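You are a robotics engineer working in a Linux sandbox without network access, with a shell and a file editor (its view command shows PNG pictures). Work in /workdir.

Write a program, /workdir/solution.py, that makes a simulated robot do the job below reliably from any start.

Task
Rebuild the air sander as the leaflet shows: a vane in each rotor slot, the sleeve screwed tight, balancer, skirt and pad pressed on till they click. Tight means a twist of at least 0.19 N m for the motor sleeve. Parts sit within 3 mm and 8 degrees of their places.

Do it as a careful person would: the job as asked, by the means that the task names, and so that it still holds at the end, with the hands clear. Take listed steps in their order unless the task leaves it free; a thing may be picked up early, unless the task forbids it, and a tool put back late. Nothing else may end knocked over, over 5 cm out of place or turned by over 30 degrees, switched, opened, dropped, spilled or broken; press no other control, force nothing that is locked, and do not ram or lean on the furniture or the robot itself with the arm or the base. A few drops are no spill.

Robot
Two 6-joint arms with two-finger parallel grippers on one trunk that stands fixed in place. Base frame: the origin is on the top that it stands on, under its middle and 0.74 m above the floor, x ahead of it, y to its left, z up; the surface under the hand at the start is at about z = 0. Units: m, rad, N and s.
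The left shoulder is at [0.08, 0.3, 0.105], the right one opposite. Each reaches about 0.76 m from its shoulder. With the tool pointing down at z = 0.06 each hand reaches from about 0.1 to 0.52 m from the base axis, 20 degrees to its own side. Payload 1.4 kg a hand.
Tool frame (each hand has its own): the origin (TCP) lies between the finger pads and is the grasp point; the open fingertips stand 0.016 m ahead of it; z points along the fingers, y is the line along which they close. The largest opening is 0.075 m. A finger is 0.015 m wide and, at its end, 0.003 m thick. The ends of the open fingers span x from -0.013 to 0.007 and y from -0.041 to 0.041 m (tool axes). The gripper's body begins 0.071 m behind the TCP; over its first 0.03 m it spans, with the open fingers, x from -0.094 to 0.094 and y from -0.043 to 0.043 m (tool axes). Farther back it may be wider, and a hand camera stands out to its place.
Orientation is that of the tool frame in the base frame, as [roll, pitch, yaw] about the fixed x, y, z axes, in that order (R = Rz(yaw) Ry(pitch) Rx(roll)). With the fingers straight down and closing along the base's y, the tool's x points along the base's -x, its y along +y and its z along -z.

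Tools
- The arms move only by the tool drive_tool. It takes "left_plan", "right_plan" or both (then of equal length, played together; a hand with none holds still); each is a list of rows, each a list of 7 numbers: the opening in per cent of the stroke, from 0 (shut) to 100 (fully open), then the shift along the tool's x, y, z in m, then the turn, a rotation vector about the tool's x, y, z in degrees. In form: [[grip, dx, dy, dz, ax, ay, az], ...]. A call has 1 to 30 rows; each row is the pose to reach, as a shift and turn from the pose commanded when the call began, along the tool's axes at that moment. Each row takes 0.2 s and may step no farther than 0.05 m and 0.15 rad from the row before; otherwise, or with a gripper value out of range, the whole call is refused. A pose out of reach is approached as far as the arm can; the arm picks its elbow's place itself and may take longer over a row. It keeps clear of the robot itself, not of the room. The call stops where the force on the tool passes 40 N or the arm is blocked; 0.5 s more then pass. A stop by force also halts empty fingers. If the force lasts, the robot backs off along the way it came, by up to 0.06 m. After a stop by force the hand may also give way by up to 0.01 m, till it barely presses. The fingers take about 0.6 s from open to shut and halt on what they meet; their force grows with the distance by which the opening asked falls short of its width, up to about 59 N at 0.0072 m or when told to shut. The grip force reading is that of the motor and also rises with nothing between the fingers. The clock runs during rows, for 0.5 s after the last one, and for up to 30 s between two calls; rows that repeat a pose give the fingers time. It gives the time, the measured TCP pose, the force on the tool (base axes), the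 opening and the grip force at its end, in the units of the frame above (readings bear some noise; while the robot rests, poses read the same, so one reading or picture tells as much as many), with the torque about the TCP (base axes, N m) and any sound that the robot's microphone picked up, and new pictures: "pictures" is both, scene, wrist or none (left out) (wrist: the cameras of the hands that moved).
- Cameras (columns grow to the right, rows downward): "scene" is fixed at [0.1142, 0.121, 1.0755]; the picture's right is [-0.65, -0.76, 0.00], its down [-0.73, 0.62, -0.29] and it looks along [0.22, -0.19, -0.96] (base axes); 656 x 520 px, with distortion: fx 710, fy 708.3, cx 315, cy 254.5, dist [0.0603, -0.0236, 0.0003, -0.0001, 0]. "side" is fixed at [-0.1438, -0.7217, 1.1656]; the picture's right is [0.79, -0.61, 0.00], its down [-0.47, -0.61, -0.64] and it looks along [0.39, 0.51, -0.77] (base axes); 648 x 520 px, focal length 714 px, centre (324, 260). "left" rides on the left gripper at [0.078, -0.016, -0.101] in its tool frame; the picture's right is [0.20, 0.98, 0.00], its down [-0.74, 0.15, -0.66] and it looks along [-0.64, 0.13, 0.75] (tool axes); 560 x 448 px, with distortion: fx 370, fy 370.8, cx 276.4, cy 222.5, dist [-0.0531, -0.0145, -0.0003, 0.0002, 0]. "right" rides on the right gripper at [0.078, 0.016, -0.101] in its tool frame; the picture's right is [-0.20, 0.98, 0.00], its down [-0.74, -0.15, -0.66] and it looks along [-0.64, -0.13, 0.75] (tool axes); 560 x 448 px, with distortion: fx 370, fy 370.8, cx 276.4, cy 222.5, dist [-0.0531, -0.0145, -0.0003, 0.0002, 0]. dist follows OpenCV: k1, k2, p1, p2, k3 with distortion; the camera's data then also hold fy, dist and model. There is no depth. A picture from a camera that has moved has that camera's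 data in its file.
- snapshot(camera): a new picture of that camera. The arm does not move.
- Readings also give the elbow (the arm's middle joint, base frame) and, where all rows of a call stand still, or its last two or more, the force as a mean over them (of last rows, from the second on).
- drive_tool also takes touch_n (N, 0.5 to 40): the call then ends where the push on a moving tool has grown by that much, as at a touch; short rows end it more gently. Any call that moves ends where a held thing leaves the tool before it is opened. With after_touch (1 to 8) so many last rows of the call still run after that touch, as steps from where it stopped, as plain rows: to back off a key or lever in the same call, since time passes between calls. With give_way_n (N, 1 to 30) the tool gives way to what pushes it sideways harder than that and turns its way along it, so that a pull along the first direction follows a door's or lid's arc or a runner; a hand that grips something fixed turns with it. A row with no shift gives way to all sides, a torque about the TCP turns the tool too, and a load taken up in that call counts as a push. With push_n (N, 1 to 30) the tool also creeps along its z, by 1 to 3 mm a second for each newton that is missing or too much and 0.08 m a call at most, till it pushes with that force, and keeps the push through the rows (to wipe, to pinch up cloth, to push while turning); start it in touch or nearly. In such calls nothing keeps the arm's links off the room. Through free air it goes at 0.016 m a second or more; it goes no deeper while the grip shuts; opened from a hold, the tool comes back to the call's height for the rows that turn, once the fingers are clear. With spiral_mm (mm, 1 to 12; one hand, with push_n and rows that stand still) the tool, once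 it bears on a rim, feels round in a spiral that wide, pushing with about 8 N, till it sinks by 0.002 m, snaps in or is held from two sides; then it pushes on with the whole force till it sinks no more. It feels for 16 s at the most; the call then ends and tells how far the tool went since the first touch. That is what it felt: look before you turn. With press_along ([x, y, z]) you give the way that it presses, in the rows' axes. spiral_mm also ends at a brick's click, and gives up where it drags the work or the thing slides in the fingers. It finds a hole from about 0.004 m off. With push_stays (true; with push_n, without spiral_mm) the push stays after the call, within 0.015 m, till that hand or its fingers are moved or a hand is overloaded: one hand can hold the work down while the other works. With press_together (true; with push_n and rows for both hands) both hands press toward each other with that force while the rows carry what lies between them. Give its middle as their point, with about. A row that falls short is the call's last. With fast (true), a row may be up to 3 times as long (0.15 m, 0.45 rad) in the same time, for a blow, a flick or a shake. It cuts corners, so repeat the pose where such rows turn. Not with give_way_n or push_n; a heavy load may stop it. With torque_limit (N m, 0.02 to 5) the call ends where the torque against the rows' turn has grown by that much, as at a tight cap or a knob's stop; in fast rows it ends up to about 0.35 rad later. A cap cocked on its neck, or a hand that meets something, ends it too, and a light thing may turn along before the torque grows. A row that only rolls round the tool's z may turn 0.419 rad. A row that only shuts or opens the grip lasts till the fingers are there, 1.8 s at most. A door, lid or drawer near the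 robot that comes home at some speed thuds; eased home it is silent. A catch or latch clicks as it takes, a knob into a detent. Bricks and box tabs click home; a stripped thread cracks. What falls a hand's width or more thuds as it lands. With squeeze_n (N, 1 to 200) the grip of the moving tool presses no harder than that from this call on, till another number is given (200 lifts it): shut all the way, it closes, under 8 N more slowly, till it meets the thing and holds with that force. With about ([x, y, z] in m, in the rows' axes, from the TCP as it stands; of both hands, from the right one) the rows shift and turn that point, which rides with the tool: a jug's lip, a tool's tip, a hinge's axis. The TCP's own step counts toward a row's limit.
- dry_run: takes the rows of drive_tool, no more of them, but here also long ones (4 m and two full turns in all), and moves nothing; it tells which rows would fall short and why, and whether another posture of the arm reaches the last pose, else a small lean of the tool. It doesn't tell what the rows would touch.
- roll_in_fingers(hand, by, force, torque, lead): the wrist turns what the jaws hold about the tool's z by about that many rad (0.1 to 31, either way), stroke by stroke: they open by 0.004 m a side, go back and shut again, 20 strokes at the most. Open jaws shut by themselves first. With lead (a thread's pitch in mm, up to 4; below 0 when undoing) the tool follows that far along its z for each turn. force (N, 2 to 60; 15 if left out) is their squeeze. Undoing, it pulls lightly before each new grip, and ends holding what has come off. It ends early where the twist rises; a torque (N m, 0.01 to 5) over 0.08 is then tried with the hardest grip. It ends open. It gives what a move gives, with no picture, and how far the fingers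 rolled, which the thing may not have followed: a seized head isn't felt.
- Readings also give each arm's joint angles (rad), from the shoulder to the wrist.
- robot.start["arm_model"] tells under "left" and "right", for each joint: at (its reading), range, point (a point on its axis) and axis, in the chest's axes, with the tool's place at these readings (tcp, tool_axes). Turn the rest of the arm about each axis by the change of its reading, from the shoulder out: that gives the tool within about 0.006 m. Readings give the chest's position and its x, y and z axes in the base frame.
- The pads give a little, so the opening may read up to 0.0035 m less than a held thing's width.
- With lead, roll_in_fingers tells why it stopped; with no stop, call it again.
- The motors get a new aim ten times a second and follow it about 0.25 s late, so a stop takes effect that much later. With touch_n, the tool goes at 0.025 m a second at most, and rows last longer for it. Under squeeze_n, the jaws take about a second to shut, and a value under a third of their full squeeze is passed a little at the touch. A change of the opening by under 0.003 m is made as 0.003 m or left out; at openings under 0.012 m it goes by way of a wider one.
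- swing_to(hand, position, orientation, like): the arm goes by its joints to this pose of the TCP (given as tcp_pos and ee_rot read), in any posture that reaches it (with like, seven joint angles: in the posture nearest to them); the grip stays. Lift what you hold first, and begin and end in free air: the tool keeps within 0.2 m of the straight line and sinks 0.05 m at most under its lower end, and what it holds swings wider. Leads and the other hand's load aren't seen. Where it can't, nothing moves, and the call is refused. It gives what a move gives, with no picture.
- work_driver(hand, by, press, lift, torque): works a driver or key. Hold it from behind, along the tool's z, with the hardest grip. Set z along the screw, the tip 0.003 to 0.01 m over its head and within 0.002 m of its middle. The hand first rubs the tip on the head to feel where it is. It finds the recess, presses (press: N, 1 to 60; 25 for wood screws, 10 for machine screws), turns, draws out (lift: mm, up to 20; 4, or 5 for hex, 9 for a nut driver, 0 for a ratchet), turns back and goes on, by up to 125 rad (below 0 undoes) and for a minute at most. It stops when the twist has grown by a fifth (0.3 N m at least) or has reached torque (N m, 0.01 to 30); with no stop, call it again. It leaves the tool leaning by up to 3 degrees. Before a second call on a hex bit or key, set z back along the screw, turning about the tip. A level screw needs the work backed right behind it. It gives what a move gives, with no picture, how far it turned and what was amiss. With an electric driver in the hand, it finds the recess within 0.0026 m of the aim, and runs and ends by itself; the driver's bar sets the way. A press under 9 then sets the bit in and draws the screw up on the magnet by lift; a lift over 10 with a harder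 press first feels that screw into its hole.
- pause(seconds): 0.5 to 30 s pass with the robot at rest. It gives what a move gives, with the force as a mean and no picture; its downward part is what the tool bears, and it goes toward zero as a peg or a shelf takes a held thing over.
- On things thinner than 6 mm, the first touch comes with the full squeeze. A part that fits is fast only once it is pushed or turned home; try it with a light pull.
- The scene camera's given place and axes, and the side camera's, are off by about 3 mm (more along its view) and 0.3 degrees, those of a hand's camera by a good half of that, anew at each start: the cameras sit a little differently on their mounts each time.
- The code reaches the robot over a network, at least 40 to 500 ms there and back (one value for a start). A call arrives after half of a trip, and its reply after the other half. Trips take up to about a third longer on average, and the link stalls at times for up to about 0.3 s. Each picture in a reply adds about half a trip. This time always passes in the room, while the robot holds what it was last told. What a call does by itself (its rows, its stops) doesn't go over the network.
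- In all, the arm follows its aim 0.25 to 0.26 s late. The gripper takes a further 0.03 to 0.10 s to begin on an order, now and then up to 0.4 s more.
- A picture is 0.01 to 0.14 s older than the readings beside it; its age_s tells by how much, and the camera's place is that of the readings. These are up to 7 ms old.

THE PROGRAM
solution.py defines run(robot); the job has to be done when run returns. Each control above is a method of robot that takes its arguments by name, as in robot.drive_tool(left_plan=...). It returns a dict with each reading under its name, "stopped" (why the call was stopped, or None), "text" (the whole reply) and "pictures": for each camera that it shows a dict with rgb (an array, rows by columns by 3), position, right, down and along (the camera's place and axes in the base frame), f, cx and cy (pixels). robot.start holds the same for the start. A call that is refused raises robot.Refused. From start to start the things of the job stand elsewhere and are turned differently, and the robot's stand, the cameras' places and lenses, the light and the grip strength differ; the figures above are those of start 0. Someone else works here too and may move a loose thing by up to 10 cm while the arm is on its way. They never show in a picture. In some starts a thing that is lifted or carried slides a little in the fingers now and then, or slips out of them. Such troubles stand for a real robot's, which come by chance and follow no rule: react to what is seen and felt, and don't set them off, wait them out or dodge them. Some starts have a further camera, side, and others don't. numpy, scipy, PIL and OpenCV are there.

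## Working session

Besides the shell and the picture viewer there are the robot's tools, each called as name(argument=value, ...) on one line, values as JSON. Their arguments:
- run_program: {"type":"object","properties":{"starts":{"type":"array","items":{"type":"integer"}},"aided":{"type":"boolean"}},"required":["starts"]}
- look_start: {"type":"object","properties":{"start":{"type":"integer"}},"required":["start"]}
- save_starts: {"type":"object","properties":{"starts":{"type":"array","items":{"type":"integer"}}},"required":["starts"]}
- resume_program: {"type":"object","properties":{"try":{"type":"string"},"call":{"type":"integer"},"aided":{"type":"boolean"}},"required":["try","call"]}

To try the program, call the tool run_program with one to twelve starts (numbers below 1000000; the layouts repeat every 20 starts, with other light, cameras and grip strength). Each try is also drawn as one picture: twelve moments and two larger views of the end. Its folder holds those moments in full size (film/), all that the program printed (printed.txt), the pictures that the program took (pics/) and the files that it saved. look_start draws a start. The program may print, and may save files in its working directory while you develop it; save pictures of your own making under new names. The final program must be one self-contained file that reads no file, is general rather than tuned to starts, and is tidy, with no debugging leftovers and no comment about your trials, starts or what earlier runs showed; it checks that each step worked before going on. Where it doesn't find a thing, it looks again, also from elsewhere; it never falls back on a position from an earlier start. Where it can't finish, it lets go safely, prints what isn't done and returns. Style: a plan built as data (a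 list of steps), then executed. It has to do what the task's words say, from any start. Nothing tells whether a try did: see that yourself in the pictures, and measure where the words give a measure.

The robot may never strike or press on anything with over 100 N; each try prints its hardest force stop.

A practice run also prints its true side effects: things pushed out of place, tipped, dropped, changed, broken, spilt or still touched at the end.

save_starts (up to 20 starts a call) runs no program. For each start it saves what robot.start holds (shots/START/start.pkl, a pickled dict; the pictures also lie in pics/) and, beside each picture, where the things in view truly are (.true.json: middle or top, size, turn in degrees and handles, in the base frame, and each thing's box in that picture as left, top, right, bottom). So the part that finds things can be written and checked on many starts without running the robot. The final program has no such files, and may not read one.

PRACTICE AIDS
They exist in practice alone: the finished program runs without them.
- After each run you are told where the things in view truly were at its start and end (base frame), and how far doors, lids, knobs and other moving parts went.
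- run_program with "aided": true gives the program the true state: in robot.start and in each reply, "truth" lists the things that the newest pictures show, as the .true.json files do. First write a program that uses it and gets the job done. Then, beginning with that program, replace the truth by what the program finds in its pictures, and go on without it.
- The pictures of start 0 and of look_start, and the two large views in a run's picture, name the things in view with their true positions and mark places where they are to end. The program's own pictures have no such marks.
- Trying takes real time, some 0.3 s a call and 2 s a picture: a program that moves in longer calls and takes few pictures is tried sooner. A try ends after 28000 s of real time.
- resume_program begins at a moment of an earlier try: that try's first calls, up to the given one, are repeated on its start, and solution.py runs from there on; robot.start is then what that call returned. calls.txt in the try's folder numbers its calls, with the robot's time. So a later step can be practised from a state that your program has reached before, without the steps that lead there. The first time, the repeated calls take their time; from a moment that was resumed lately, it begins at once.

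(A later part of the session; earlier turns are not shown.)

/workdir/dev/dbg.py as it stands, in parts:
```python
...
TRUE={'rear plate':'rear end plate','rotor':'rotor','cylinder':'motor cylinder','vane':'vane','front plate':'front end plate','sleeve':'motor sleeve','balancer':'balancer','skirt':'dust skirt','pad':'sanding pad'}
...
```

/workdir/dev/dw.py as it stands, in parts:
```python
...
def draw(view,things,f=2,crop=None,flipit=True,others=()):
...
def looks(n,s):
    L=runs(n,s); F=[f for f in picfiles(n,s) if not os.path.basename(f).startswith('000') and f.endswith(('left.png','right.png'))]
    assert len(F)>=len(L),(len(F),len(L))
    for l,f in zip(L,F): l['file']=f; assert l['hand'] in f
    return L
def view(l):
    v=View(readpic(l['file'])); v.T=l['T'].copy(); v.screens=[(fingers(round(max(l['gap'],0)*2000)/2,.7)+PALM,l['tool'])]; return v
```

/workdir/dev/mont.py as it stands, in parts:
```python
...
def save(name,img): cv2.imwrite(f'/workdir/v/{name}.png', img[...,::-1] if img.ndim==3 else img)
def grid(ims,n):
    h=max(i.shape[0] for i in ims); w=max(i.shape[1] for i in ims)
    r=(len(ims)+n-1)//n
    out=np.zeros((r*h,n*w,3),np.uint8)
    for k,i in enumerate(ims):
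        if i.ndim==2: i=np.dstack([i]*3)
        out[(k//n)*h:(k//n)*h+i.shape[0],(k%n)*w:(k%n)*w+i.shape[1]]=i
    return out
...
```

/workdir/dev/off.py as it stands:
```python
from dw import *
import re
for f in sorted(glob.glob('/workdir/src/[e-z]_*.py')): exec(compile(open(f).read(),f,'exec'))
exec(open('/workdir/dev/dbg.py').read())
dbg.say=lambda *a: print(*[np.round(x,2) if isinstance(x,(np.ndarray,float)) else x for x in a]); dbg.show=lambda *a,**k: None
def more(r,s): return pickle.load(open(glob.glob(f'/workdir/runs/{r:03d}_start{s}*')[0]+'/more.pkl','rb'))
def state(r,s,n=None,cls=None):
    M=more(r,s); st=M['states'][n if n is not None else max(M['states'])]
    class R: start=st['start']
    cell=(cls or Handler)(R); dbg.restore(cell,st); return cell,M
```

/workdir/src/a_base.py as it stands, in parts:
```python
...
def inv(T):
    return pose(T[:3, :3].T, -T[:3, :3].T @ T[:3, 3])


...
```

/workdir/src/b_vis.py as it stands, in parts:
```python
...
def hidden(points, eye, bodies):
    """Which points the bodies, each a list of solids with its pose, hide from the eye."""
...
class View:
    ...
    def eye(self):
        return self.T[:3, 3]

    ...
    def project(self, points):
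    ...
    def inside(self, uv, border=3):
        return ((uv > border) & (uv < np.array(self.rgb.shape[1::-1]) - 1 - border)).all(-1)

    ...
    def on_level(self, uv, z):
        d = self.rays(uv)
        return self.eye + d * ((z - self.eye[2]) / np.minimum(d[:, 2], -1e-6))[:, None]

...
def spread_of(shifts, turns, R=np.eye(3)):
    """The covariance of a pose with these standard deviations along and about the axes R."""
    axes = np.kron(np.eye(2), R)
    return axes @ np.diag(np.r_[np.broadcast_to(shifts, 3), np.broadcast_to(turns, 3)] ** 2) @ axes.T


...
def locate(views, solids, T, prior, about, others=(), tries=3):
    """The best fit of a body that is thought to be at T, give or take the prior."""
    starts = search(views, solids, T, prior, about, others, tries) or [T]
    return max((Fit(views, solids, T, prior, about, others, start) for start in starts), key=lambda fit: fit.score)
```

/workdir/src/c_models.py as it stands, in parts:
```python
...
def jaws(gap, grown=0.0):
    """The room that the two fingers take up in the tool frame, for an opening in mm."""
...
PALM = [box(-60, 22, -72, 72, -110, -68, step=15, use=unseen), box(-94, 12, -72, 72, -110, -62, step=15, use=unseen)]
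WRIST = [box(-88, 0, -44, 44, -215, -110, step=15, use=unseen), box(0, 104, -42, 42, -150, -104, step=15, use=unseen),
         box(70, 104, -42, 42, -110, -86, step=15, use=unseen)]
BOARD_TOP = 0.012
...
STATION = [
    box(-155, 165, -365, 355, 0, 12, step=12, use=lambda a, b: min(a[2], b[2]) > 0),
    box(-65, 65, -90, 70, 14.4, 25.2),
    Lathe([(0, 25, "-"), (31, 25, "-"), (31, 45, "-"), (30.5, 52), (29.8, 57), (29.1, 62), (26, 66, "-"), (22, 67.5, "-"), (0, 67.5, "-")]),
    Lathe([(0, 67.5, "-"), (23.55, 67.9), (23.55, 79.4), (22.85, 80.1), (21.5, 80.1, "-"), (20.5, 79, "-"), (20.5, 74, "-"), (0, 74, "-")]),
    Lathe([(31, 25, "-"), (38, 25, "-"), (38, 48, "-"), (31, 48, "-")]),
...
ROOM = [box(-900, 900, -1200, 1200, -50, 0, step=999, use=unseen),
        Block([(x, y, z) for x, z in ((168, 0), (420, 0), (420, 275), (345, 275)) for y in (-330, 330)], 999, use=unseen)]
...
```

run_program(starts=[20,21,22,23,24,26,27,29,31,37,38,39], aided=true)

```text
start 20: the program ran to its end; ended at 54 s after 29 calls; force stops 0; side effects: none; picture: runs/019_start20/film.png
truly, at the start (base frame, m): rear end plate middle [0.256, -0.159, 0.021], turned -102.0 degrees; rotor middle [0.5, -0.097, 0.04], turned 109.0 degrees; motor cylinder middle [0.331, 0.326, 0.023], turned -84.0 degrees; vane middle [0.465, 0.28, 0.022], turned -90.0 degrees; vane middle [0.465, 0.242, 0.022], turned -90.0 degrees; vane middle [0.465, 0.204, 0.022], turned -90.0 degrees; vane middle [0.465, 0.166, 0.022], turned -90.0 degrees; vane middle [0.465, 0.128, 0.022], turned -90.0 degrees; front end plate middle [0.235, -0.007, 0.018], turned -140.0 degrees; motor sleeve middle [0.481, 0.01, 0.039], turned -32.0 degrees; balancer middle [0.368, -0.244, 0.022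], turned 132.0 degrees; dust skirt middle [0.376, -0.388, 0.019], turned 117.0 degrees; sanding pad middle [0.484, -0.369, 0.023], turned 1.0 degrees; clamped sander body middle [0.36, -0.027, 0.046], turned -90.0 degrees; sander work board middle [0.365, -0.02, 0.012], turned -90.0 degrees; leaflet middle [0.646, 0.005, 0.133], turned -91.0 degrees
truly, at the end (base frame, m): rear end plate middle [0.256, -0.159, 0.021], turned -102.0 degrees; motor cylinder middle [0.331, 0.326, 0.023], turned -84.0 degrees; vane middle [0.465, 0.28, 0.022], turned -90.0 degrees; vane middle [0.465, 0.242, 0.022], turned -90.0 degrees; vane middle [0.465, 0.204, 0.022], turned -90.0 degrees; vane middle [0.465, 0.166, 0.022], turned -90.0 degrees; vane middle [0.465, 0.128, 0.022], turned -90.0 degrees; front end plate middle [0.235, -0.007, 0.018], turned -140.0 degrees; motor sleeve middle [0.481, 0.01, 0.039], turned -32.0 degrees; balancer middle [0.368, -0.244, 0.022], turned 132.0 degrees; dust skirt middle [0.376, -0.388, 0.019], turned 117.0 degrees; sanding pad middle [0.484, -0.369, 0.023], turned 1.0 degrees; clamped sander body middle [0.36, -0.027, 0.046], turned -90.0 degrees; sander work board middle [0.365, -0.02, 0.012], turned -90.0 degrees
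real 92.61368823051453

start 21: the program ran to its end; ended at 46 s after 33 calls; force stops 0; side effects: none; picture: runs/019_start21/film.png
truly, at the start (base frame, m): rear end plate middle [0.225, 0.096, 0.021], turned -57.0 degrees; rotor middle [0.335, 0.165, 0.04], turned -39.0 degrees; motor cylinder middle [0.381, 0.374, 0.023], turned -139.0 degrees; vane middle [0.465, 0.33, 0.022], turned -90.0 degrees; vane middle [0.465, 0.292, 0.022], turned -90.0 degrees; vane middle [0.465, 0.254, 0.022], turned -90.0 degrees; vane middle [0.465, 0.216, 0.022], turned -90.0 degrees; vane middle [0.465, 0.178, 0.022], turned -90.0 degrees; front end plate middle [0.238, 0.019, 0.018], turned 4.0 degrees; motor sleeve middle [0.488, -0.05, 0.039], turned -179.0 degrees; balancer middle [0.314, -0.279, 0.022], turned 177.0 degrees; dust skirt middle [0.379, -0.307, 0.021], turned 94.0 degrees; sanding pad middle [0.454, -0.298, 0.023], turned -19.0 degrees; sander work board middle [0.365, 0.03, 0.012], turned -90.0 degrees; clamped sander body middle [0.36, 0.023, 0.046], turned -90.0 degrees; leaflet middle [0.643, 0.022, 0.133], turned -88.0 degrees
truly, at the end (base frame, m): rear end plate middle [0.225, 0.096, 0.021], turned -57.0 degrees; rotor middle [0.335, 0.165, 0.04], turned -39.0 degrees; motor cylinder middle [0.381, 0.374, 0.023], turned -139.0 degrees; vane middle [0.465, 0.33, 0.022], turned -90.0 degrees; vane middle [0.465, 0.292, 0.022], turned -90.0 degrees; vane middle [0.465, 0.254, 0.022], turned -90.0 degrees; vane middle [0.465, 0.216, 0.022], turned -90.0 degrees; vane middle [0.465, 0.178, 0.022], turned -90.0 degrees; front end plate middle [0.238, 0.019, 0.018], turned 4.0 degrees; motor sleeve middle [0.488,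 -0.05, 0.039], turned -179.0 degrees; balancer middle [0.314, -0.279, 0.022], turned 177.0 degrees; dust skirt middle [0.379, -0.307, 0.021], turned 94.0 degrees; sanding pad middle [0.454, -0.298, 0.023], turned -19.0 degrees; clamped sander body middle [0.36, 0.023, 0.046], turned -90.0 degrees; sander work board middle [0.365, 0.03, 0.012], turned -90.0 degrees
real 70.27488589286804

start 22: the program ran to its end; ended at 50 s after 33 calls; force stops 0; side effects: none; picture: runs/019_start22/film.png
truly, at the start (base frame, m): rear end plate middle [0.178, -0.032, 0.021], turned 84.0 degrees; rotor middle [0.438, 0.031, 0.04], turned 28.0 degrees; motor cylinder middle [0.36, 0.319, 0.023], turned 41.0 degrees; vane middle [0.415, 0.38, 0.022], turned -90.0 degrees; vane middle [0.415, 0.342, 0.022], turned -90.0 degrees; vane middle [0.415, 0.304, 0.022], turned -90.0 degrees; vane middle [0.415, 0.266, 0.022], turned -90.0 degrees; vane middle [0.415, 0.228, 0.022], turned -90.0 degrees; front end plate middle [0.211, 0.143, 0.018], turned -178.0 degrees; motor sleeve middle [0.374, -0.054, 0.039], turned -179.0 degrees; balancer middle [0.27, -0.25, 0.022], turned 141.0 degrees; dust skirt middle [0.339, -0.322, 0.009], turned -48.0 degrees; sanding pad middle [0.46, -0.177, 0.023], turned 7.0 degrees; sander work board middle [0.315, 0.08, 0.012], turned -90.0 degrees; clamped sander body middle [0.31, 0.073, 0.046], turned -90.0 degrees; leaflet middle [0.597, 0.127, 0.133], turned -89.0 degrees
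truly, at the end (base frame, m): rear end plate middle [0.178, -0.032, 0.021], turned 84.0 degrees; rotor middle [0.438, 0.031, 0.04], turned 28.0 degrees; motor cylinder middle [0.36, 0.319, 0.023], turned 41.0 degrees; vane middle [0.415, 0.38, 0.022], turned -90.0 degrees; vane middle [0.415, 0.342, 0.022], turned -90.0 degrees; vane middle [0.415, 0.304, 0.022], turned -90.0 degrees; vane middle [0.415, 0.266, 0.022], turned -90.0 degrees; vane middle [0.415, 0.228, 0.022], turned -90.0 degrees; front end plate middle [0.211, 0.143, 0.018], turned -178.0 degrees; motor sleeve middle [0.374, -0.054, 0.039], turned -179.0 degrees; balancer middle [0.27, -0.25, 0.022], turned 141.0 degrees; dust skirt middle [0.339, -0.322, 0.009], turned -48.0 degrees; sanding pad middle [0.46, -0.177, 0.023], turned 7.0 degrees; clamped sander body middle [0.31, 0.073, 0.046], turned -90.0 degrees; sander work board middle [0.315, 0.08, 0.012], turned -90.0 degrees; leaflet middle [0.597, 0.127, 0.133], turned -89.0 degrees
real 71.76904273033142

start 23: the program ran to its end; ended at 59 s after 31 calls; force stops 0; side effects: none; picture: runs/019_start23/film.png
truly, at the start (base frame, m): rear end plate middle [0.239, 0.19, 0.021], turned 38.0 degrees; rotor middle [0.415, 0.003, 0.04], turned -168.0 degrees; motor cylinder middle [0.359, 0.262, 0.023], turned 65.0 degrees; vane middle [0.415, 0.28, 0.022], turned -90.0 degrees; vane middle [0.415, 0.242, 0.022], turned -90.0 degrees; vane middle [0.415, 0.204, 0.022], turned -90.0 degrees; vane middle [0.415, 0.166, 0.022], turned -90.0 degrees; vane middle [0.415, 0.128, 0.022], turned -90.0 degrees; front end plate middle [0.179, -0.073, 0.018], turned 127.0 degrees; motor sleeve middle [0.422, -0.179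, 0.039], turned 146.0 degrees; balancer middle [0.344, -0.436, 0.01], turned -112.0 degrees; dust skirt middle [0.473, -0.285, 0.021], turned 136.0 degrees; sanding pad middle [0.375, -0.28, 0.023], turned 36.0 degrees; clamped sander body middle [0.31, -0.027, 0.046], turned -90.0 degrees; sander work board middle [0.315, -0.02, 0.012], turned -90.0 degrees; leaflet middle [0.587, -0.02, 0.133], turned -90.0 degrees
truly, at the end (base frame, m): rear end plate middle [0.239, 0.19, 0.021], turned 38.0 degrees; rotor middle [0.415, 0.003, 0.04], turned -168.0 degrees; motor cylinder middle [0.359, 0.262, 0.023], turned 65.0 degrees; vane middle [0.415, 0.28, 0.022], turned -90.0 degrees; vane middle [0.415, 0.242, 0.022], turned -90.0 degrees; vane middle [0.415, 0.204, 0.022], turned -90.0 degrees; vane middle [0.415, 0.166, 0.022], turned -90.0 degrees; vane middle [0.415, 0.128, 0.022], turned -90.0 degrees; front end plate middle [0.179, -0.073, 0.018], turned 127.0 degrees; motor sleeve middle [0.422, -0.179, 0.039], turned 146.0 degrees; balancer middle [0.344, -0.436, 0.01], turned -112.0 degrees; dust skirt middle [0.473, -0.285, 0.021], turned 136.0 degrees; sanding pad middle [0.375, -0.28, 0.023], turned 36.0 degrees; clamped sander body middle [0.31, -0.027, 0.046], turned -90.0 degrees; sander work board middle [0.315, -0.02, 0.012], turned -90.0 degrees; leaflet middle [0.587, -0.02, 0.133], turned -90.0 degrees
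real 80.0805549621582

start 24: the program ran to its end; ended at 55 s after 32 calls; force stops 0; side effects: none; picture: runs/019_start24/film.png
truly, at the start (base frame, m): rear end plate middle [0.215, 0.155, 0.021], turned -175.0 degrees; rotor middle [0.43, 0.228, 0.04], turned 158.0 degrees; motor cylinder middle [0.506, 0.333, 0.023], turned -73.0 degrees; vane middle [0.465, 0.33, 0.022], turned -90.0 degrees; vane middle [0.465, 0.292, 0.022], turned -90.0 degrees; vane middle [0.465, 0.254, 0.022], turned -90.0 degrees; vane middle [0.465, 0.216, 0.022], turned -90.0 degrees; vane middle [0.465, 0.178, 0.022], turned -90.0 degrees; front end plate middle [0.255, -0.223, 0.018], turned 36.0 degrees; motor sleeve middle [0.44, -0.137, 0.039], turned 46.0 degrees; balancer middle [0.443, -0.286, 0.022], turned -144.0 degrees; dust skirt middle [0.435, -0.22, 0.021], turned -90.0 degrees; sanding pad middle [0.337, -0.346, 0.017], turned -176.0 degrees; sander work board middle [0.365, 0.03, 0.012], turned -90.0 degrees; clamped sander body middle [0.36, 0.023, 0.046], turned -90.0 degrees; leaflet middle [0.642, 0.062, 0.133], turned -91.0 degrees
truly, at the end (base frame, m): rear end plate middle [0.215, 0.155, 0.021], turned -175.0 degrees; rotor middle [0.43, 0.228, 0.04], turned 158.0 degrees; motor cylinder middle [0.506, 0.333, 0.023], turned -73.0 degrees; vane middle [0.465, 0.33, 0.022], turned -90.0 degrees; vane middle [0.465, 0.292, 0.022], turned -90.0 degrees; vane middle [0.465, 0.254, 0.022], turned -90.0 degrees; vane middle [0.465, 0.178, 0.022], turned -90.0 degrees; front end plate middle [0.255, -0.223, 0.018], turned 36.0 degrees; motor sleeve middle [0.44, -0.137, 0.039], turned 46.0 degrees; balancer middle [0.443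, -0.286, 0.022], turned -144.0 degrees; dust skirt middle [0.435, -0.22, 0.021], turned -90.0 degrees; sanding pad middle [0.337, -0.346, 0.017], turned -176.0 degrees; clamped sander body middle [0.36, 0.023, 0.046], turned -90.0 degrees; sander work board middle [0.365, 0.03, 0.012], turned -90.0 degrees; leaflet middle [0.642, 0.062, 0.133], turned -91.0 degrees
real 95.18126058578491

start 26: the program ran to its end; ended at 45 s after 31 calls; force stops 0; side effects: none; picture: runs/019_start26/film.png
truly, at the start (base frame, m): rear end plate middle [0.243, 0.098, 0.021], turned 29.0 degrees; rotor middle [0.467, 0.183, 0.04], turned 161.0 degrees; motor cylinder middle [0.412, 0.428, 0.023], turned -180.0 degrees; vane middle [0.465, 0.38, 0.022], turned -90.0 degrees; vane middle [0.465, 0.342, 0.022], turned -90.0 degrees; vane middle [0.465, 0.304, 0.022], turned -90.0 degrees; vane middle [0.465, 0.266, 0.022], turned -90.0 degrees; vane middle [0.465, 0.228, 0.022], turned -90.0 degrees; front end plate middle [0.242, -0.147, 0.018], turned 28.0 degrees; motor sleeve middle [0.477, -0.047, 0.039], turned 13.0 degrees; balancer middle [0.389, -0.176, 0.022], turned 77.0 degrees; dust skirt middle [0.418, -0.321, 0.009], turned 178.0 degrees; sanding pad middle [0.334, -0.295, 0.017], turned 54.0 degrees; clamped sander body middle [0.36, 0.073, 0.046], turned -90.0 degrees; sander work board middle [0.365, 0.08, 0.012], turned -90.0 degrees; leaflet middle [0.637, 0.08, 0.133], turned -90.0 degrees
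truly, at the end (base frame, m): rear end plate middle [0.243, 0.098, 0.021], turned 29.0 degrees; rotor middle [0.467, 0.183, 0.04], turned 161.0 degrees; motor cylinder middle [0.412, 0.428, 0.023], turned -180.0 degrees; vane middle [0.465, 0.38, 0.022], turned -90.0 degrees; vane middle [0.465, 0.342, 0.022], turned -90.0 degrees; vane middle [0.465, 0.304, 0.022], turned -90.0 degrees; vane middle [0.465, 0.266, 0.022], turned -90.0 degrees; vane middle [0.465, 0.228, 0.022], turned -90.0 degrees; front end plate middle [0.242, -0.147, 0.018], turned 28.0 degrees; motor sleeve middle [0.477, -0.047, 0.039], turned 13.0 degrees; balancer middle [0.389, -0.176, 0.022], turned 77.0 degrees; dust skirt middle [0.418, -0.321, 0.009], turned 178.0 degrees; sanding pad middle [0.334, -0.295, 0.017], turned 54.0 degrees; clamped sander body middle [0.36, 0.073, 0.046], turned -90.0 degrees; sander work board middle [0.365, 0.08, 0.012], turned -90.0 degrees; leaflet middle [0.637, 0.08, 0.133], turned -90.0 degrees
real 67.02854657173157

start 27: the program ran to its end; ended at 46 s after 31 calls; force stops 0; side effects: none; picture: runs/019_start27/film.png
truly, at the start (base frame, m): rear end plate middle [0.217, 0.181, 0.021], turned 147.0 degrees; rotor middle [0.478, 0.184, 0.04], turned 116.0 degrees; motor cylinder middle [0.387, 0.415, 0.023], turned -81.0 degrees; vane middle [0.465, 0.342, 0.022], turned -90.0 degrees; vane middle [0.465, 0.304, 0.022], turned -90.0 degrees; vane middle [0.465, 0.266, 0.022], turned -90.0 degrees; vane middle [0.465, 0.228, 0.022], turned -90.0 degrees; front end plate middle [0.306, -0.251, 0.018], turned -127.0 degrees; motor sleeve middle [0.453, -0.079, 0.039], turned -26.0 degrees; balancer middle [0.384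, -0.211, 0.022], turned 144.0 degrees; dust skirt middle [0.523, -0.21, 0.021], turned 18.0 degrees; sanding pad middle [0.351, -0.328, 0.011], turned -5.0 degrees; clamped sander body middle [0.36, 0.073, 0.046], turned -90.0 degrees; sander work board middle [0.365, 0.08, 0.012], turned -90.0 degrees; leaflet middle [0.643, 0.083, 0.133], turned -89.0 degrees
truly, at the end (base frame, m): rear end plate middle [0.217, 0.181, 0.021], turned 147.0 degrees; rotor middle [0.478, 0.184, 0.04], turned 116.0 degrees; motor cylinder middle [0.387, 0.415, 0.023], turned -81.0 degrees; vane middle [0.465, 0.38, 0.022], turned -90.0 degrees; vane middle [0.465, 0.342, 0.022], turned -90.0 degrees; vane middle [0.465, 0.304, 0.022], turned -90.0 degrees; vane middle [0.465, 0.266, 0.022], turned -90.0 degrees; vane middle [0.465, 0.228, 0.022], turned -90.0 degrees; front end plate middle [0.306, -0.251, 0.018], turned -127.0 degrees; motor sleeve middle [0.453, -0.079, 0.039], turned -26.0 degrees; balancer middle [0.384, -0.211, 0.022], turned 144.0 degrees; dust skirt middle [0.523, -0.21, 0.021], turned 18.0 degrees; sanding pad middle [0.351, -0.328, 0.011], turned -5.0 degrees; clamped sander body middle [0.36, 0.073, 0.046], turned -90.0 degrees; sander work board middle [0.365, 0.08, 0.012], turned -90.0 degrees; leaflet middle [0.643, 0.083, 0.133], turned -89.0 degrees
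real 87.82174944877625

start 29: the program ran to its end; ended at 54 s after 31 calls; force stops 0; side effects: none; picture: runs/019_start29/film.png
truly, at the start (base frame, m): rear end plate middle [0.244, -0.046, 0.021], turned -69.0 degrees; rotor middle [0.329, 0.266, 0.026], turned 88.0 degrees; motor cylinder middle [0.387, 0.384, 0.023], turned 62.0 degrees; vane middle [0.465, 0.342, 0.022], turned -90.0 degrees; vane middle [0.465, 0.304, 0.022], turned -90.0 degrees; vane middle [0.465, 0.266, 0.022], turned -90.0 degrees; vane middle [0.465, 0.228, 0.022], turned -90.0 degrees; front end plate middle [0.292, -0.174, 0.018], turned -66.0 degrees; motor sleeve middle [0.486, -0.093, 0.039], turned -155.0 degrees; balancer middle [0.314, -0.292, 0.016], turned 24.0 degrees; dust skirt middle [0.388, -0.287, 0.019], turned 103.0 degrees; sanding pad middle [0.482, -0.274, 0.023], turned 83.0 degrees; clamped sander body middle [0.36, 0.073, 0.046], turned -90.0 degrees; sander work board middle [0.365, 0.08, 0.012], turned -90.0 degrees; leaflet middle [0.638, 0.022, 0.133], turned -90.0 degrees
truly, at the end (base frame, m): rear end plate middle [0.244, -0.046, 0.021], turned -69.0 degrees; rotor middle [0.329, 0.266, 0.026], turned 88.0 degrees; motor cylinder middle [0.387, 0.384, 0.023], turned 62.0 degrees; vane middle [0.465, 0.38, 0.022], turned -90.0 degrees; vane middle [0.465, 0.342, 0.022], turned -90.0 degrees; vane middle [0.465, 0.304, 0.022], turned -90.0 degrees; vane middle [0.465, 0.266, 0.022], turned -90.0 degrees; vane middle [0.465, 0.228, 0.022], turned -90.0 degrees; front end plate middle [0.292, -0.174, 0.018], turned -66.0 degrees; motor sleeve middle [0.486, -0.093, 0.039], turned -155.0 degrees; balancer middle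 [0.314, -0.292, 0.016], turned 24.0 degrees; dust skirt middle [0.388, -0.287, 0.019], turned 103.0 degrees; sanding pad middle [0.482, -0.274, 0.023], turned 83.0 degrees; clamped sander body middle [0.36, 0.073, 0.046], turned -90.0 degrees; sander work board middle [0.365, 0.08, 0.012], turned -90.0 degrees; leaflet middle [0.638, 0.022, 0.133], turned -90.0 degrees
real 88.4984438419342

start 31: the program ran to its end; ended at 46 s after 31 calls; force stops 0; side effects: none; picture: runs/019_start31/film.png
truly, at the start (base frame, m): rear end plate middle [0.257, 0.243, 0.021], turned 48.0 degrees; rotor middle [0.461, -0.06, 0.04], turned 98.0 degrees; motor cylinder middle [0.533, 0.342, 0.02], turned 77.0 degrees; vane middle [0.465, 0.33, 0.022], turned -90.0 degrees; vane middle [0.465, 0.292, 0.022], turned -90.0 degrees; vane middle [0.465, 0.254, 0.022], turned -90.0 degrees; vane middle [0.465, 0.216, 0.022], turned -90.0 degrees; vane middle [0.465, 0.178, 0.022], turned -90.0 degrees; front end plate middle [0.283, -0.228, 0.018], turned -6.0 degrees; motor sleeve middle [0.475, -0.182, 0.039], turned 69.0 degrees; balancer middle [0.405, -0.241, 0.022], turned 50.0 degrees; dust skirt middle [0.375, -0.319, 0.021], turned 147.0 degrees; sanding pad middle [0.48, -0.308, 0.023], turned 56.0 degrees; sander work board middle [0.365, 0.03, 0.012], turned -90.0 degrees; clamped sander body middle [0.36, 0.023, 0.046], turned -90.0 degrees; leaflet middle [0.643, 0.008, 0.133], turned -91.0 degrees
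truly, at the end (base frame, m): rear end plate middle [0.257, 0.243, 0.021], turned 48.0 degrees; rotor middle [0.461, -0.06, 0.04], turned 98.0 degrees; motor cylinder middle [0.533, 0.342, 0.02], turned 77.0 degrees; vane middle [0.465, 0.33, 0.022], turned -90.0 degrees; vane middle [0.465, 0.292, 0.022], turned -90.0 degrees; vane middle [0.465, 0.254, 0.022], turned -90.0 degrees; vane middle [0.465, 0.216, 0.022], turned -90.0 degrees; vane middle [0.465, 0.178, 0.022], turned -90.0 degrees; front end plate middle [0.283, -0.228, 0.018], turned -6.0 degrees; motor sleeve middle [0.475, -0.182, 0.039], turned 69.0 degrees; balancer middle [0.405, -0.241, 0.022], turned 50.0 degrees; dust skirt middle [0.375, -0.319, 0.021], turned 147.0 degrees; sanding pad middle [0.48, -0.308, 0.023], turned 56.0 degrees; clamped sander body middle [0.36, 0.023, 0.046], turned -90.0 degrees; sander work board middle [0.365, 0.03, 0.012], turned -90.0 degrees
real 77.52600479125977

start 37: the program ran to its end; ended at 49 s after 31 calls; force stops 0; side effects: none; picture: runs/019_start37/film.png
truly, at the start (base frame, m): rear end plate middle [0.263, 0.237, 0.021], turned -16.0 degrees; rotor middle [0.434, 0.191, 0.04], turned -117.0 degrees; motor cylinder middle [0.416, 0.448, 0.02], turned 89.0 degrees; vane middle [0.465, 0.342, 0.022], turned -90.0 degrees; vane middle [0.465, 0.304, 0.022], turned -90.0 degrees; vane middle [0.465, 0.266, 0.022], turned -90.0 degrees; front end plate middle [0.206, 0.013, 0.018], turned 135.0 degrees; motor sleeve middle [0.326, -0.059, 0.039], turned 98.0 degrees; balancer middle [0.332, -0.299, 0.01], turned 81.0 degrees; dust skirt middle [0.475, -0.306, 0.015], turned 101.0 degrees; sanding pad middle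 [0.521, -0.222, 0.023], turned 105.0 degrees; clamped sander body middle [0.36, 0.073, 0.046], turned -90.0 degrees; sander work board middle [0.365, 0.08, 0.012], turned -90.0 degrees; leaflet middle [0.641, 0.066, 0.133], turned -89.0 degrees
truly, at the end (base frame, m): rear end plate middle [0.263, 0.237, 0.021], turned -16.0 degrees; rotor middle [0.434, 0.191, 0.04], turned -117.0 degrees; motor cylinder middle [0.416, 0.448, 0.02], turned 89.0 degrees; vane middle [0.465, 0.38, 0.022], turned -90.0 degrees; vane middle [0.465, 0.342, 0.022], turned -90.0 degrees; vane middle [0.465, 0.304, 0.022], turned -90.0 degrees; vane middle [0.465, 0.266, 0.022], turned -90.0 degrees; vane middle [0.465, 0.228, 0.022], turned -90.0 degrees; front end plate middle [0.206, 0.013, 0.018], turned 135.0 degrees; motor sleeve middle [0.326, -0.059, 0.039], turned 98.0 degrees; balancer middle [0.332, -0.299, 0.01], turned 81.0 degrees; dust skirt middle [0.475, -0.306, 0.015], turned 101.0 degrees; sanding pad middle [0.521, -0.222, 0.023], turned 105.0 degrees; clamped sander body middle [0.36, 0.073, 0.046], turned -90.0 degrees; sander work board middle [0.365, 0.08, 0.012], turned -90.0 degrees; leaflet middle [0.641, 0.066, 0.133], turned -89.0 degrees
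real 88.54072332382202

start 38: the program ran to its end; ended at 44 s after 29 calls; force stops 0; side effects: none; picture: runs/019_start38/film.png
truly, at the start (base frame, m): rear end plate middle [0.229, 0.271, 0.021], turned 77.0 degrees; rotor middle [0.322, 0.256, 0.026], turned -180.0 degrees; motor cylinder middle [0.358, 0.398, 0.02], turned -11.0 degrees; vane middle [0.415, 0.33, 0.022], turned -90.0 degrees; vane middle [0.415, 0.292, 0.022], turned -90.0 degrees; vane middle [0.415, 0.254, 0.022], turned -90.0 degrees; vane middle [0.415, 0.216, 0.022], turned -90.0 degrees; vane middle [0.415, 0.178, 0.022], turned -90.0 degrees; front end plate middle [0.205, 0.064, 0.018], turned 175.0 degrees; motor sleeve middle [0.273, -0.119, 0.039], turned 21.0 degrees; balancer middle [0.391, -0.381, 0.01], turned 160.0 degrees; dust skirt middle [0.385, -0.22, 0.021], turned -90.0 degrees; sanding pad middle [0.32, -0.34, 0.019], turned 106.0 degrees; sander work board middle [0.315, 0.03, 0.012], turned -90.0 degrees; clamped sander body middle [0.31, 0.023, 0.046], turned -90.0 degrees; leaflet middle [0.589, 0.044, 0.133], turned -89.0 degrees
truly, at the end (base frame, m): rear end plate middle [0.229, 0.271, 0.021], turned 77.0 degrees; rotor middle [0.322, 0.256, 0.026], turned -180.0 degrees; motor cylinder middle [0.358, 0.398, 0.02], turned -11.0 degrees; vane middle [0.415, 0.33, 0.022], turned -90.0 degrees; vane middle [0.415, 0.292, 0.022], turned -90.0 degrees; vane middle [0.415, 0.254, 0.022], turned -90.0 degrees; vane middle [0.415, 0.216, 0.022], turned -90.0 degrees; vane middle [0.415, 0.178, 0.022], turned -90.0 degrees; front end plate middle [0.205, 0.064, 0.018], turned 175.0 degrees; motor sleeve middle [0.273, -0.119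, 0.039], turned 21.0 degrees; balancer middle [0.391, -0.381, 0.01], turned 160.0 degrees; dust skirt middle [0.385, -0.22, 0.021], turned -90.0 degrees; sanding pad middle [0.32, -0.34, 0.019], turned 106.0 degrees; clamped sander body middle [0.31, 0.023, 0.046], turned -90.0 degrees; sander work board middle [0.315, 0.03, 0.012], turned -90.0 degrees; leaflet middle [0.589, 0.044, 0.133], turned -89.0 degrees
real 77.32996773719788

start 39: the program ran to its end; ended at 45 s after 31 calls; force stops 0; side effects: none; picture: runs/019_start39/film.png
truly, at the start (base frame, m): rear end plate middle [0.176, -0.075, 0.021], turned 157.0 degrees; rotor middle [0.378, 0.078, 0.026], turned 48.0 degrees; motor cylinder middle [0.318, 0.251, 0.023], turned -104.0 degrees; vane middle [0.415, 0.28, 0.022], turned -90.0 degrees; vane middle [0.415, 0.242, 0.022], turned -90.0 degrees; vane middle [0.415, 0.204, 0.022], turned -90.0 degrees; vane middle [0.415, 0.166, 0.022], turned -90.0 degrees; vane middle [0.415, 0.128, 0.022], turned -90.0 degrees; front end plate middle [0.204, -0.3, 0.018], turned -116.0 degrees; motor sleeve middle [0.415, -0.163, 0.039], turned -52.0 degrees; balancer middle [0.279, -0.309, 0.022], turned 2.0 degrees; dust skirt middle [0.317, -0.402, 0.016], turned 132.0 degrees; sanding pad middle [0.474, -0.282, 0.023], turned 29.0 degrees; clamped sander body middle [0.31, -0.027, 0.046], turned -90.0 degrees; sander work board middle [0.315, -0.02, 0.012], turned -90.0 degrees; leaflet middle [0.595, -0.016, 0.133], turned -89.0 degrees
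truly, at the end (base frame, m): rear end plate middle [0.176, -0.075, 0.021], turned 157.0 degrees; rotor middle [0.378, 0.078, 0.026], turned 48.0 degrees; motor cylinder middle [0.318, 0.251, 0.023], turned -104.0 degrees; vane middle [0.415, 0.28, 0.022], turned -90.0 degrees; vane middle [0.415, 0.242, 0.022], turned -90.0 degrees; vane middle [0.415, 0.204, 0.022], turned -90.0 degrees; vane middle [0.415, 0.166, 0.022], turned -90.0 degrees; vane middle [0.415, 0.128, 0.022], turned -90.0 degrees; front end plate middle [0.204, -0.3, 0.018], turned -116.0 degrees; motor sleeve middle [0.415, -0.163, 0.039], turned -52.0 degrees; balancer middle [0.279, -0.309, 0.022], turned 2.0 degrees; dust skirt middle [0.317, -0.402, 0.016], turned 132.0 degrees; sanding pad middle [0.474, -0.282, 0.023], turned 29.0 degrees; clamped sander body middle [0.31, -0.027, 0.046], turned -90.0 degrees; sander work board middle [0.315, -0.02, 0.012], turned -90.0 degrees; leaflet middle [0.595, -0.016, 0.133], turned -89.0 degrees
real 77.70091199874878
```

```bash
cd /workdir && for s in 20 21 22 23 24 26 27 29 31 37 38 39; do echo "$s $(grep station runs/019_start$s/log.txt | cut -d' ' -f4- | cut -c1-32| tr '\n' ' ') $(grep -o 'look . *[a-z]* q=[0-9.]* n=[0-9]*' runs/019_start$s/log.txt | sed 's/look \(.\)[a-z]* q=0*/\1/; s/ n=/\//' | tr '\n' ' ') $(grep -c '  ! ' runs/019_start$s/log.txt)"; done; cd dev; python3 - <<'F'
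from dw import *
L=looks(19,38); save('a',grid([draw(view(l),[(STATION,np.eye(4))],f=.62) for l in L],4))
print(L[0]['truth']['leaflet'])
F
```

```text
20 0.54 [360.64 -18.44  -3.96] 0.0  l.70/400 l.66/396 l.71/418 l.75/46 l.64/63 l.61/119 r.70/285 r.74/354 r.71/348 r.77/32 r.66/39 r.68/39  0
21 0.38 [369.9  39.8  -0.2] -0.0  l.71/378 l.72/499 l.72/380 l.63/307 l.75/54 l.74/98 l.73/155 r.68/274 r.68/310 r.62/492 r.54/295 r.54/19 r.66/30 r.77/35  0
22 0.69 [309.23  77.45   5.15] -0.0  l.72/441 l.72/390 l.73/359 l.70/405 l.73/164 l.75/123 l.76/130 r.69/262 r.75/122 r.67/363 r.70/238 r.92/28 r.88/14 r.58/19  0
23 0.68 [308.15 -15.57  -1.45] -0.0  l.66/457 l.64/319 l.67/432 l.66/76 l.68/57 l.63/43 r.69/394 r.72/228 r.73/449 r.68/358 r.93/33 r.84/39 r.66/34  0
24 0.3 [354.42  39.14  -2.72] 0.01 0.57 [353.5   35.87  -3.38] 0.0  l.62/350 l.58/493 l.60/430 l.67/90 l.61/96 l.54/144 r.72/278 r.73/325 r.68/464 r.87/21 r.84/30 r.77/35  0
26 0.69 [360.44  94.96   4.53] 0.0  l.68/425 l.69/499 l.66/349 l.69/152 l.67/120 l.69/150 r.76/247 r.74/221 r.68/362 r.65/262 r.82/20 r.82/15 r.85/20  0
27 0.49 [369.22  89.78   2.93] 0.0  l.73/422 l.69/500 l.68/317 l.64/385 l.69/134 l.70/135 l.69/165 r.72/172 r.77/211 r.70/365 r.95/27 r.93/15 r.60/20  0
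29 0.46 [359.04  93.19   3.54] -0.0  l.64/453 l.62/497 l.62/329 l.63/143 l.69/130 l.65/160 r.73/341 r.73/239 r.73/363 r.71/250 r.69/19 r.54/15 r.56/21  0
31 0.67 [358.4   26.21  -0.01] -0.0  l.68/366 l.66/499 l.69/408 l.62/56 l.64/95 l.63/153 r.73/287 r.77/312 r.72/446 r.69/280 r.79/20 r.66/29 r.56/34  0
37 0.6 [361.3   92.67   2.93] 0.0  l.66/443 l.67/496 l.65/294 l.67/361 l.55/105 l.64/138 l.61/172 r.57/202 r.60/191 r.44/400 r.95/20 r.67/13 r.72/20  0
38 0.69 [313.95  40.86  -5.3 ] -0.0  l.69/430 l.70/371 l.72/446 l.67/126 l.68/90 l.73/51 r.71/270 r.71/161 r.67/411 r.80/32 r.77/28 r.81/27  0
39 0.63 [310.29 -10.81  -3.02] 0.0  l.66/422 l.72/291 l.71/434 l.70/76 l.77/57 l.75/41 r.73/407 r.74/252 r.72/433 r.69/343 r.81/33 r.77/39 r.74/35  0
[{'name': 'leaflet', 'centre': [0.589, 0.044, 0.133], 'size': [0.42, 0.193, 0.265], 'yaw': -89.0, 'tilt': 0, 'foot_top_z': [0.0, 0.265]}]
```

View /workdir/v/a.png

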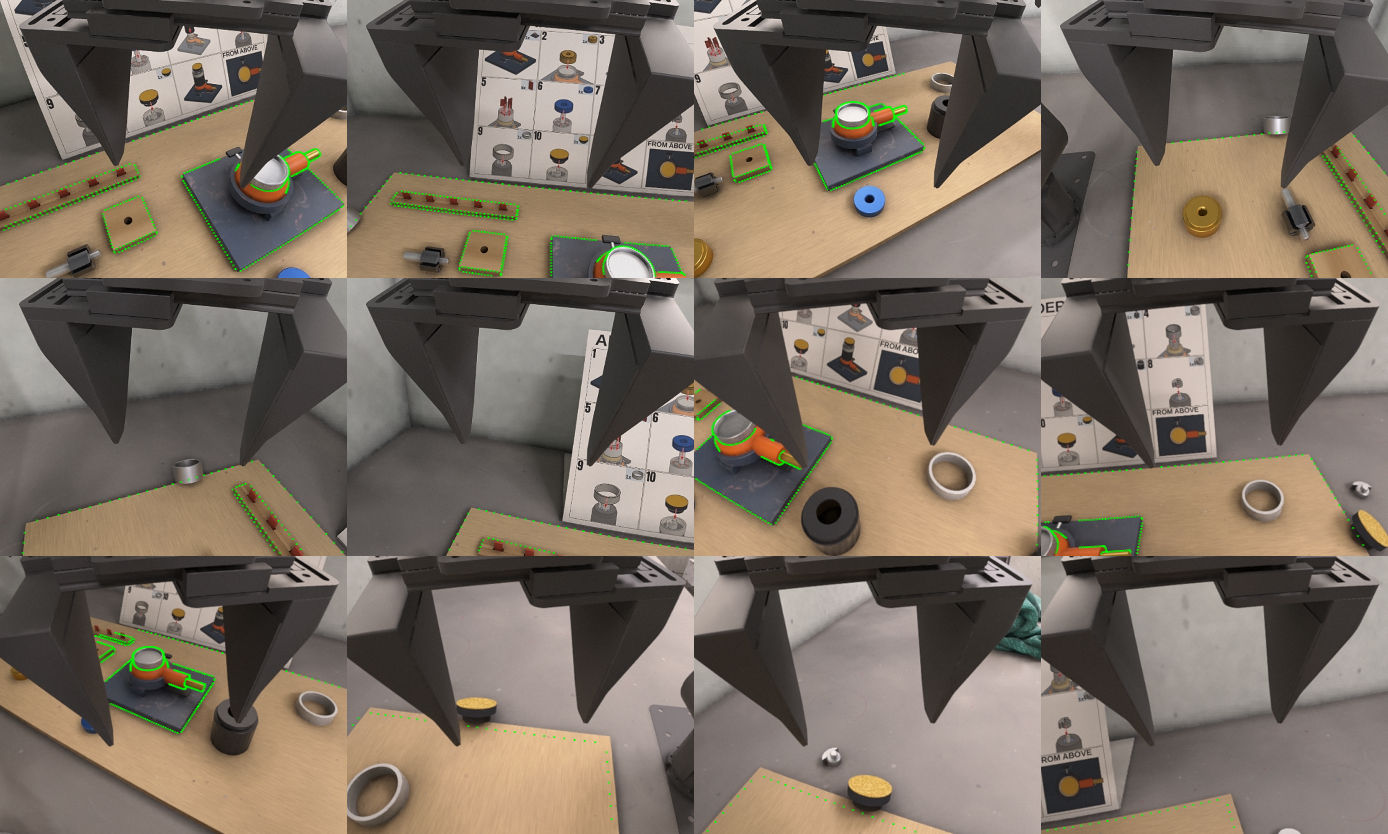

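```bash
cd /workdir/dev && cat > det.py <<'F'
from off import *
import json
def truthT(L):
    T={}
    for l in L:
        for k,v in l['truth'].items(): T[k]=v if len(v)>=len(T.get(k,[])) else T[k]
    b=T['sander work board'][0]['centre']; o=np.array([b[0]-.005,b[1]+.005,0])
    return {k:[(np.array(t['centre'])-o,t['tilt'],t['yaw']) for t in T.get(n,[])] for k,n in TRUE.items()}
def getviews(r,s):
    L=looks(r,s); V=[]
    for l in L:
        v=view(l); v.screens+=[(jaws(75,2.)+PALM+WRIST,l['other'][0])]; v.n=l['n']; v.hand=l['hand']
        f=locate([v],STATION,np.eye(4),spread_of(.003,.01),v.eye,tries=2); D=inv(f.T); v.T=D@v.T; v.screens[0]=(v.screens[0][0],D@v.screens[0][1]); V.append(v)
    return V,truthT(L)
F
cat > t.py <<'F'
from det import *
FLAT=[STATION[i] for i in (0,1,8,9)]; TALL=STATION[2:8]
def blobs(view,bodies):
    h,w=view.rgb.shape[:2]
    uv=np.dstack(np.meshgrid(np.arange(1.5,w,4),np.arange(1.5,h,4))); P=view.on_level(uv.reshape(-1,2),BOARD_TOP+.001)
    free=(np.abs(P[:,:2]-[-.02,0])<[.28,.56]).all(1)&(np.linalg.norm(P-view.eye,axis=1)<.55)
    free[free]=~hidden(P[free],view.eye,bodies+view.screens)
    free=cv2.erode(cv2.resize(free.reshape(uv.shape[:2]).astype(np.uint8),None,fx=4,fy=4,interpolation=0)[:h,:w],np.ones((9,9)))
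    open_=free.copy()
    for b in FLAT:
        c=b.cloud[:8]
        for i,j in itertools.combinations(range(8),2):
            if (c[i]!=c[j]).sum()==1:
                p=np.linspace(c[i],c[j],40); p=p[(p-view.eye)@view.T[:3,2]>.08]; u=view.project(p); u=u[view.inside(u,-60)]
                cv2.polylines(free,[u.round().astype(np.int32)],False,0,7)
    g=np.sqrt(sum(cv2.Sobel(view.smooth,-1,*d,scale=.125)**2 for d in((1,0),(0,1))).sum(2))
    e=((g>9)&(free>0)).astype(np.uint8)
    m=cv2.morphologyEx(e,cv2.MORPH_CLOSE,cv2.getStructuringElement(cv2.MORPH_ELLIPSE,(11,11)))
    return e,m,free
ims=[]
for s,ks in ((38,(0,2,3,7,10)),(37,(3,9,10,11)),(22,(8,11,12)),(29,(0,10,11,12))):
    V,tr=getviews(19,s)
    for k in ks:
        v=V[k]; e,m,free=blobs(v,[(TALL+ROOM[1:],np.eye(4))]); im=v.rgb.copy(); im[free==0]//=2; im[m>0]=im[m>0]//2+[0,0,127]; im[e>0]=(0,255,0); ims.append(cv2.resize(im[::-1,::-1],None,fx=.62,fy=.62,interpolation=cv2.INTER_AREA))
save('a',grid(ims,4))
F
sed -i 's/0, 12, step=12, use/0, 12, step=7, use/' ../src/c_models.py; python3 t.py
```

```text
(no output)
```

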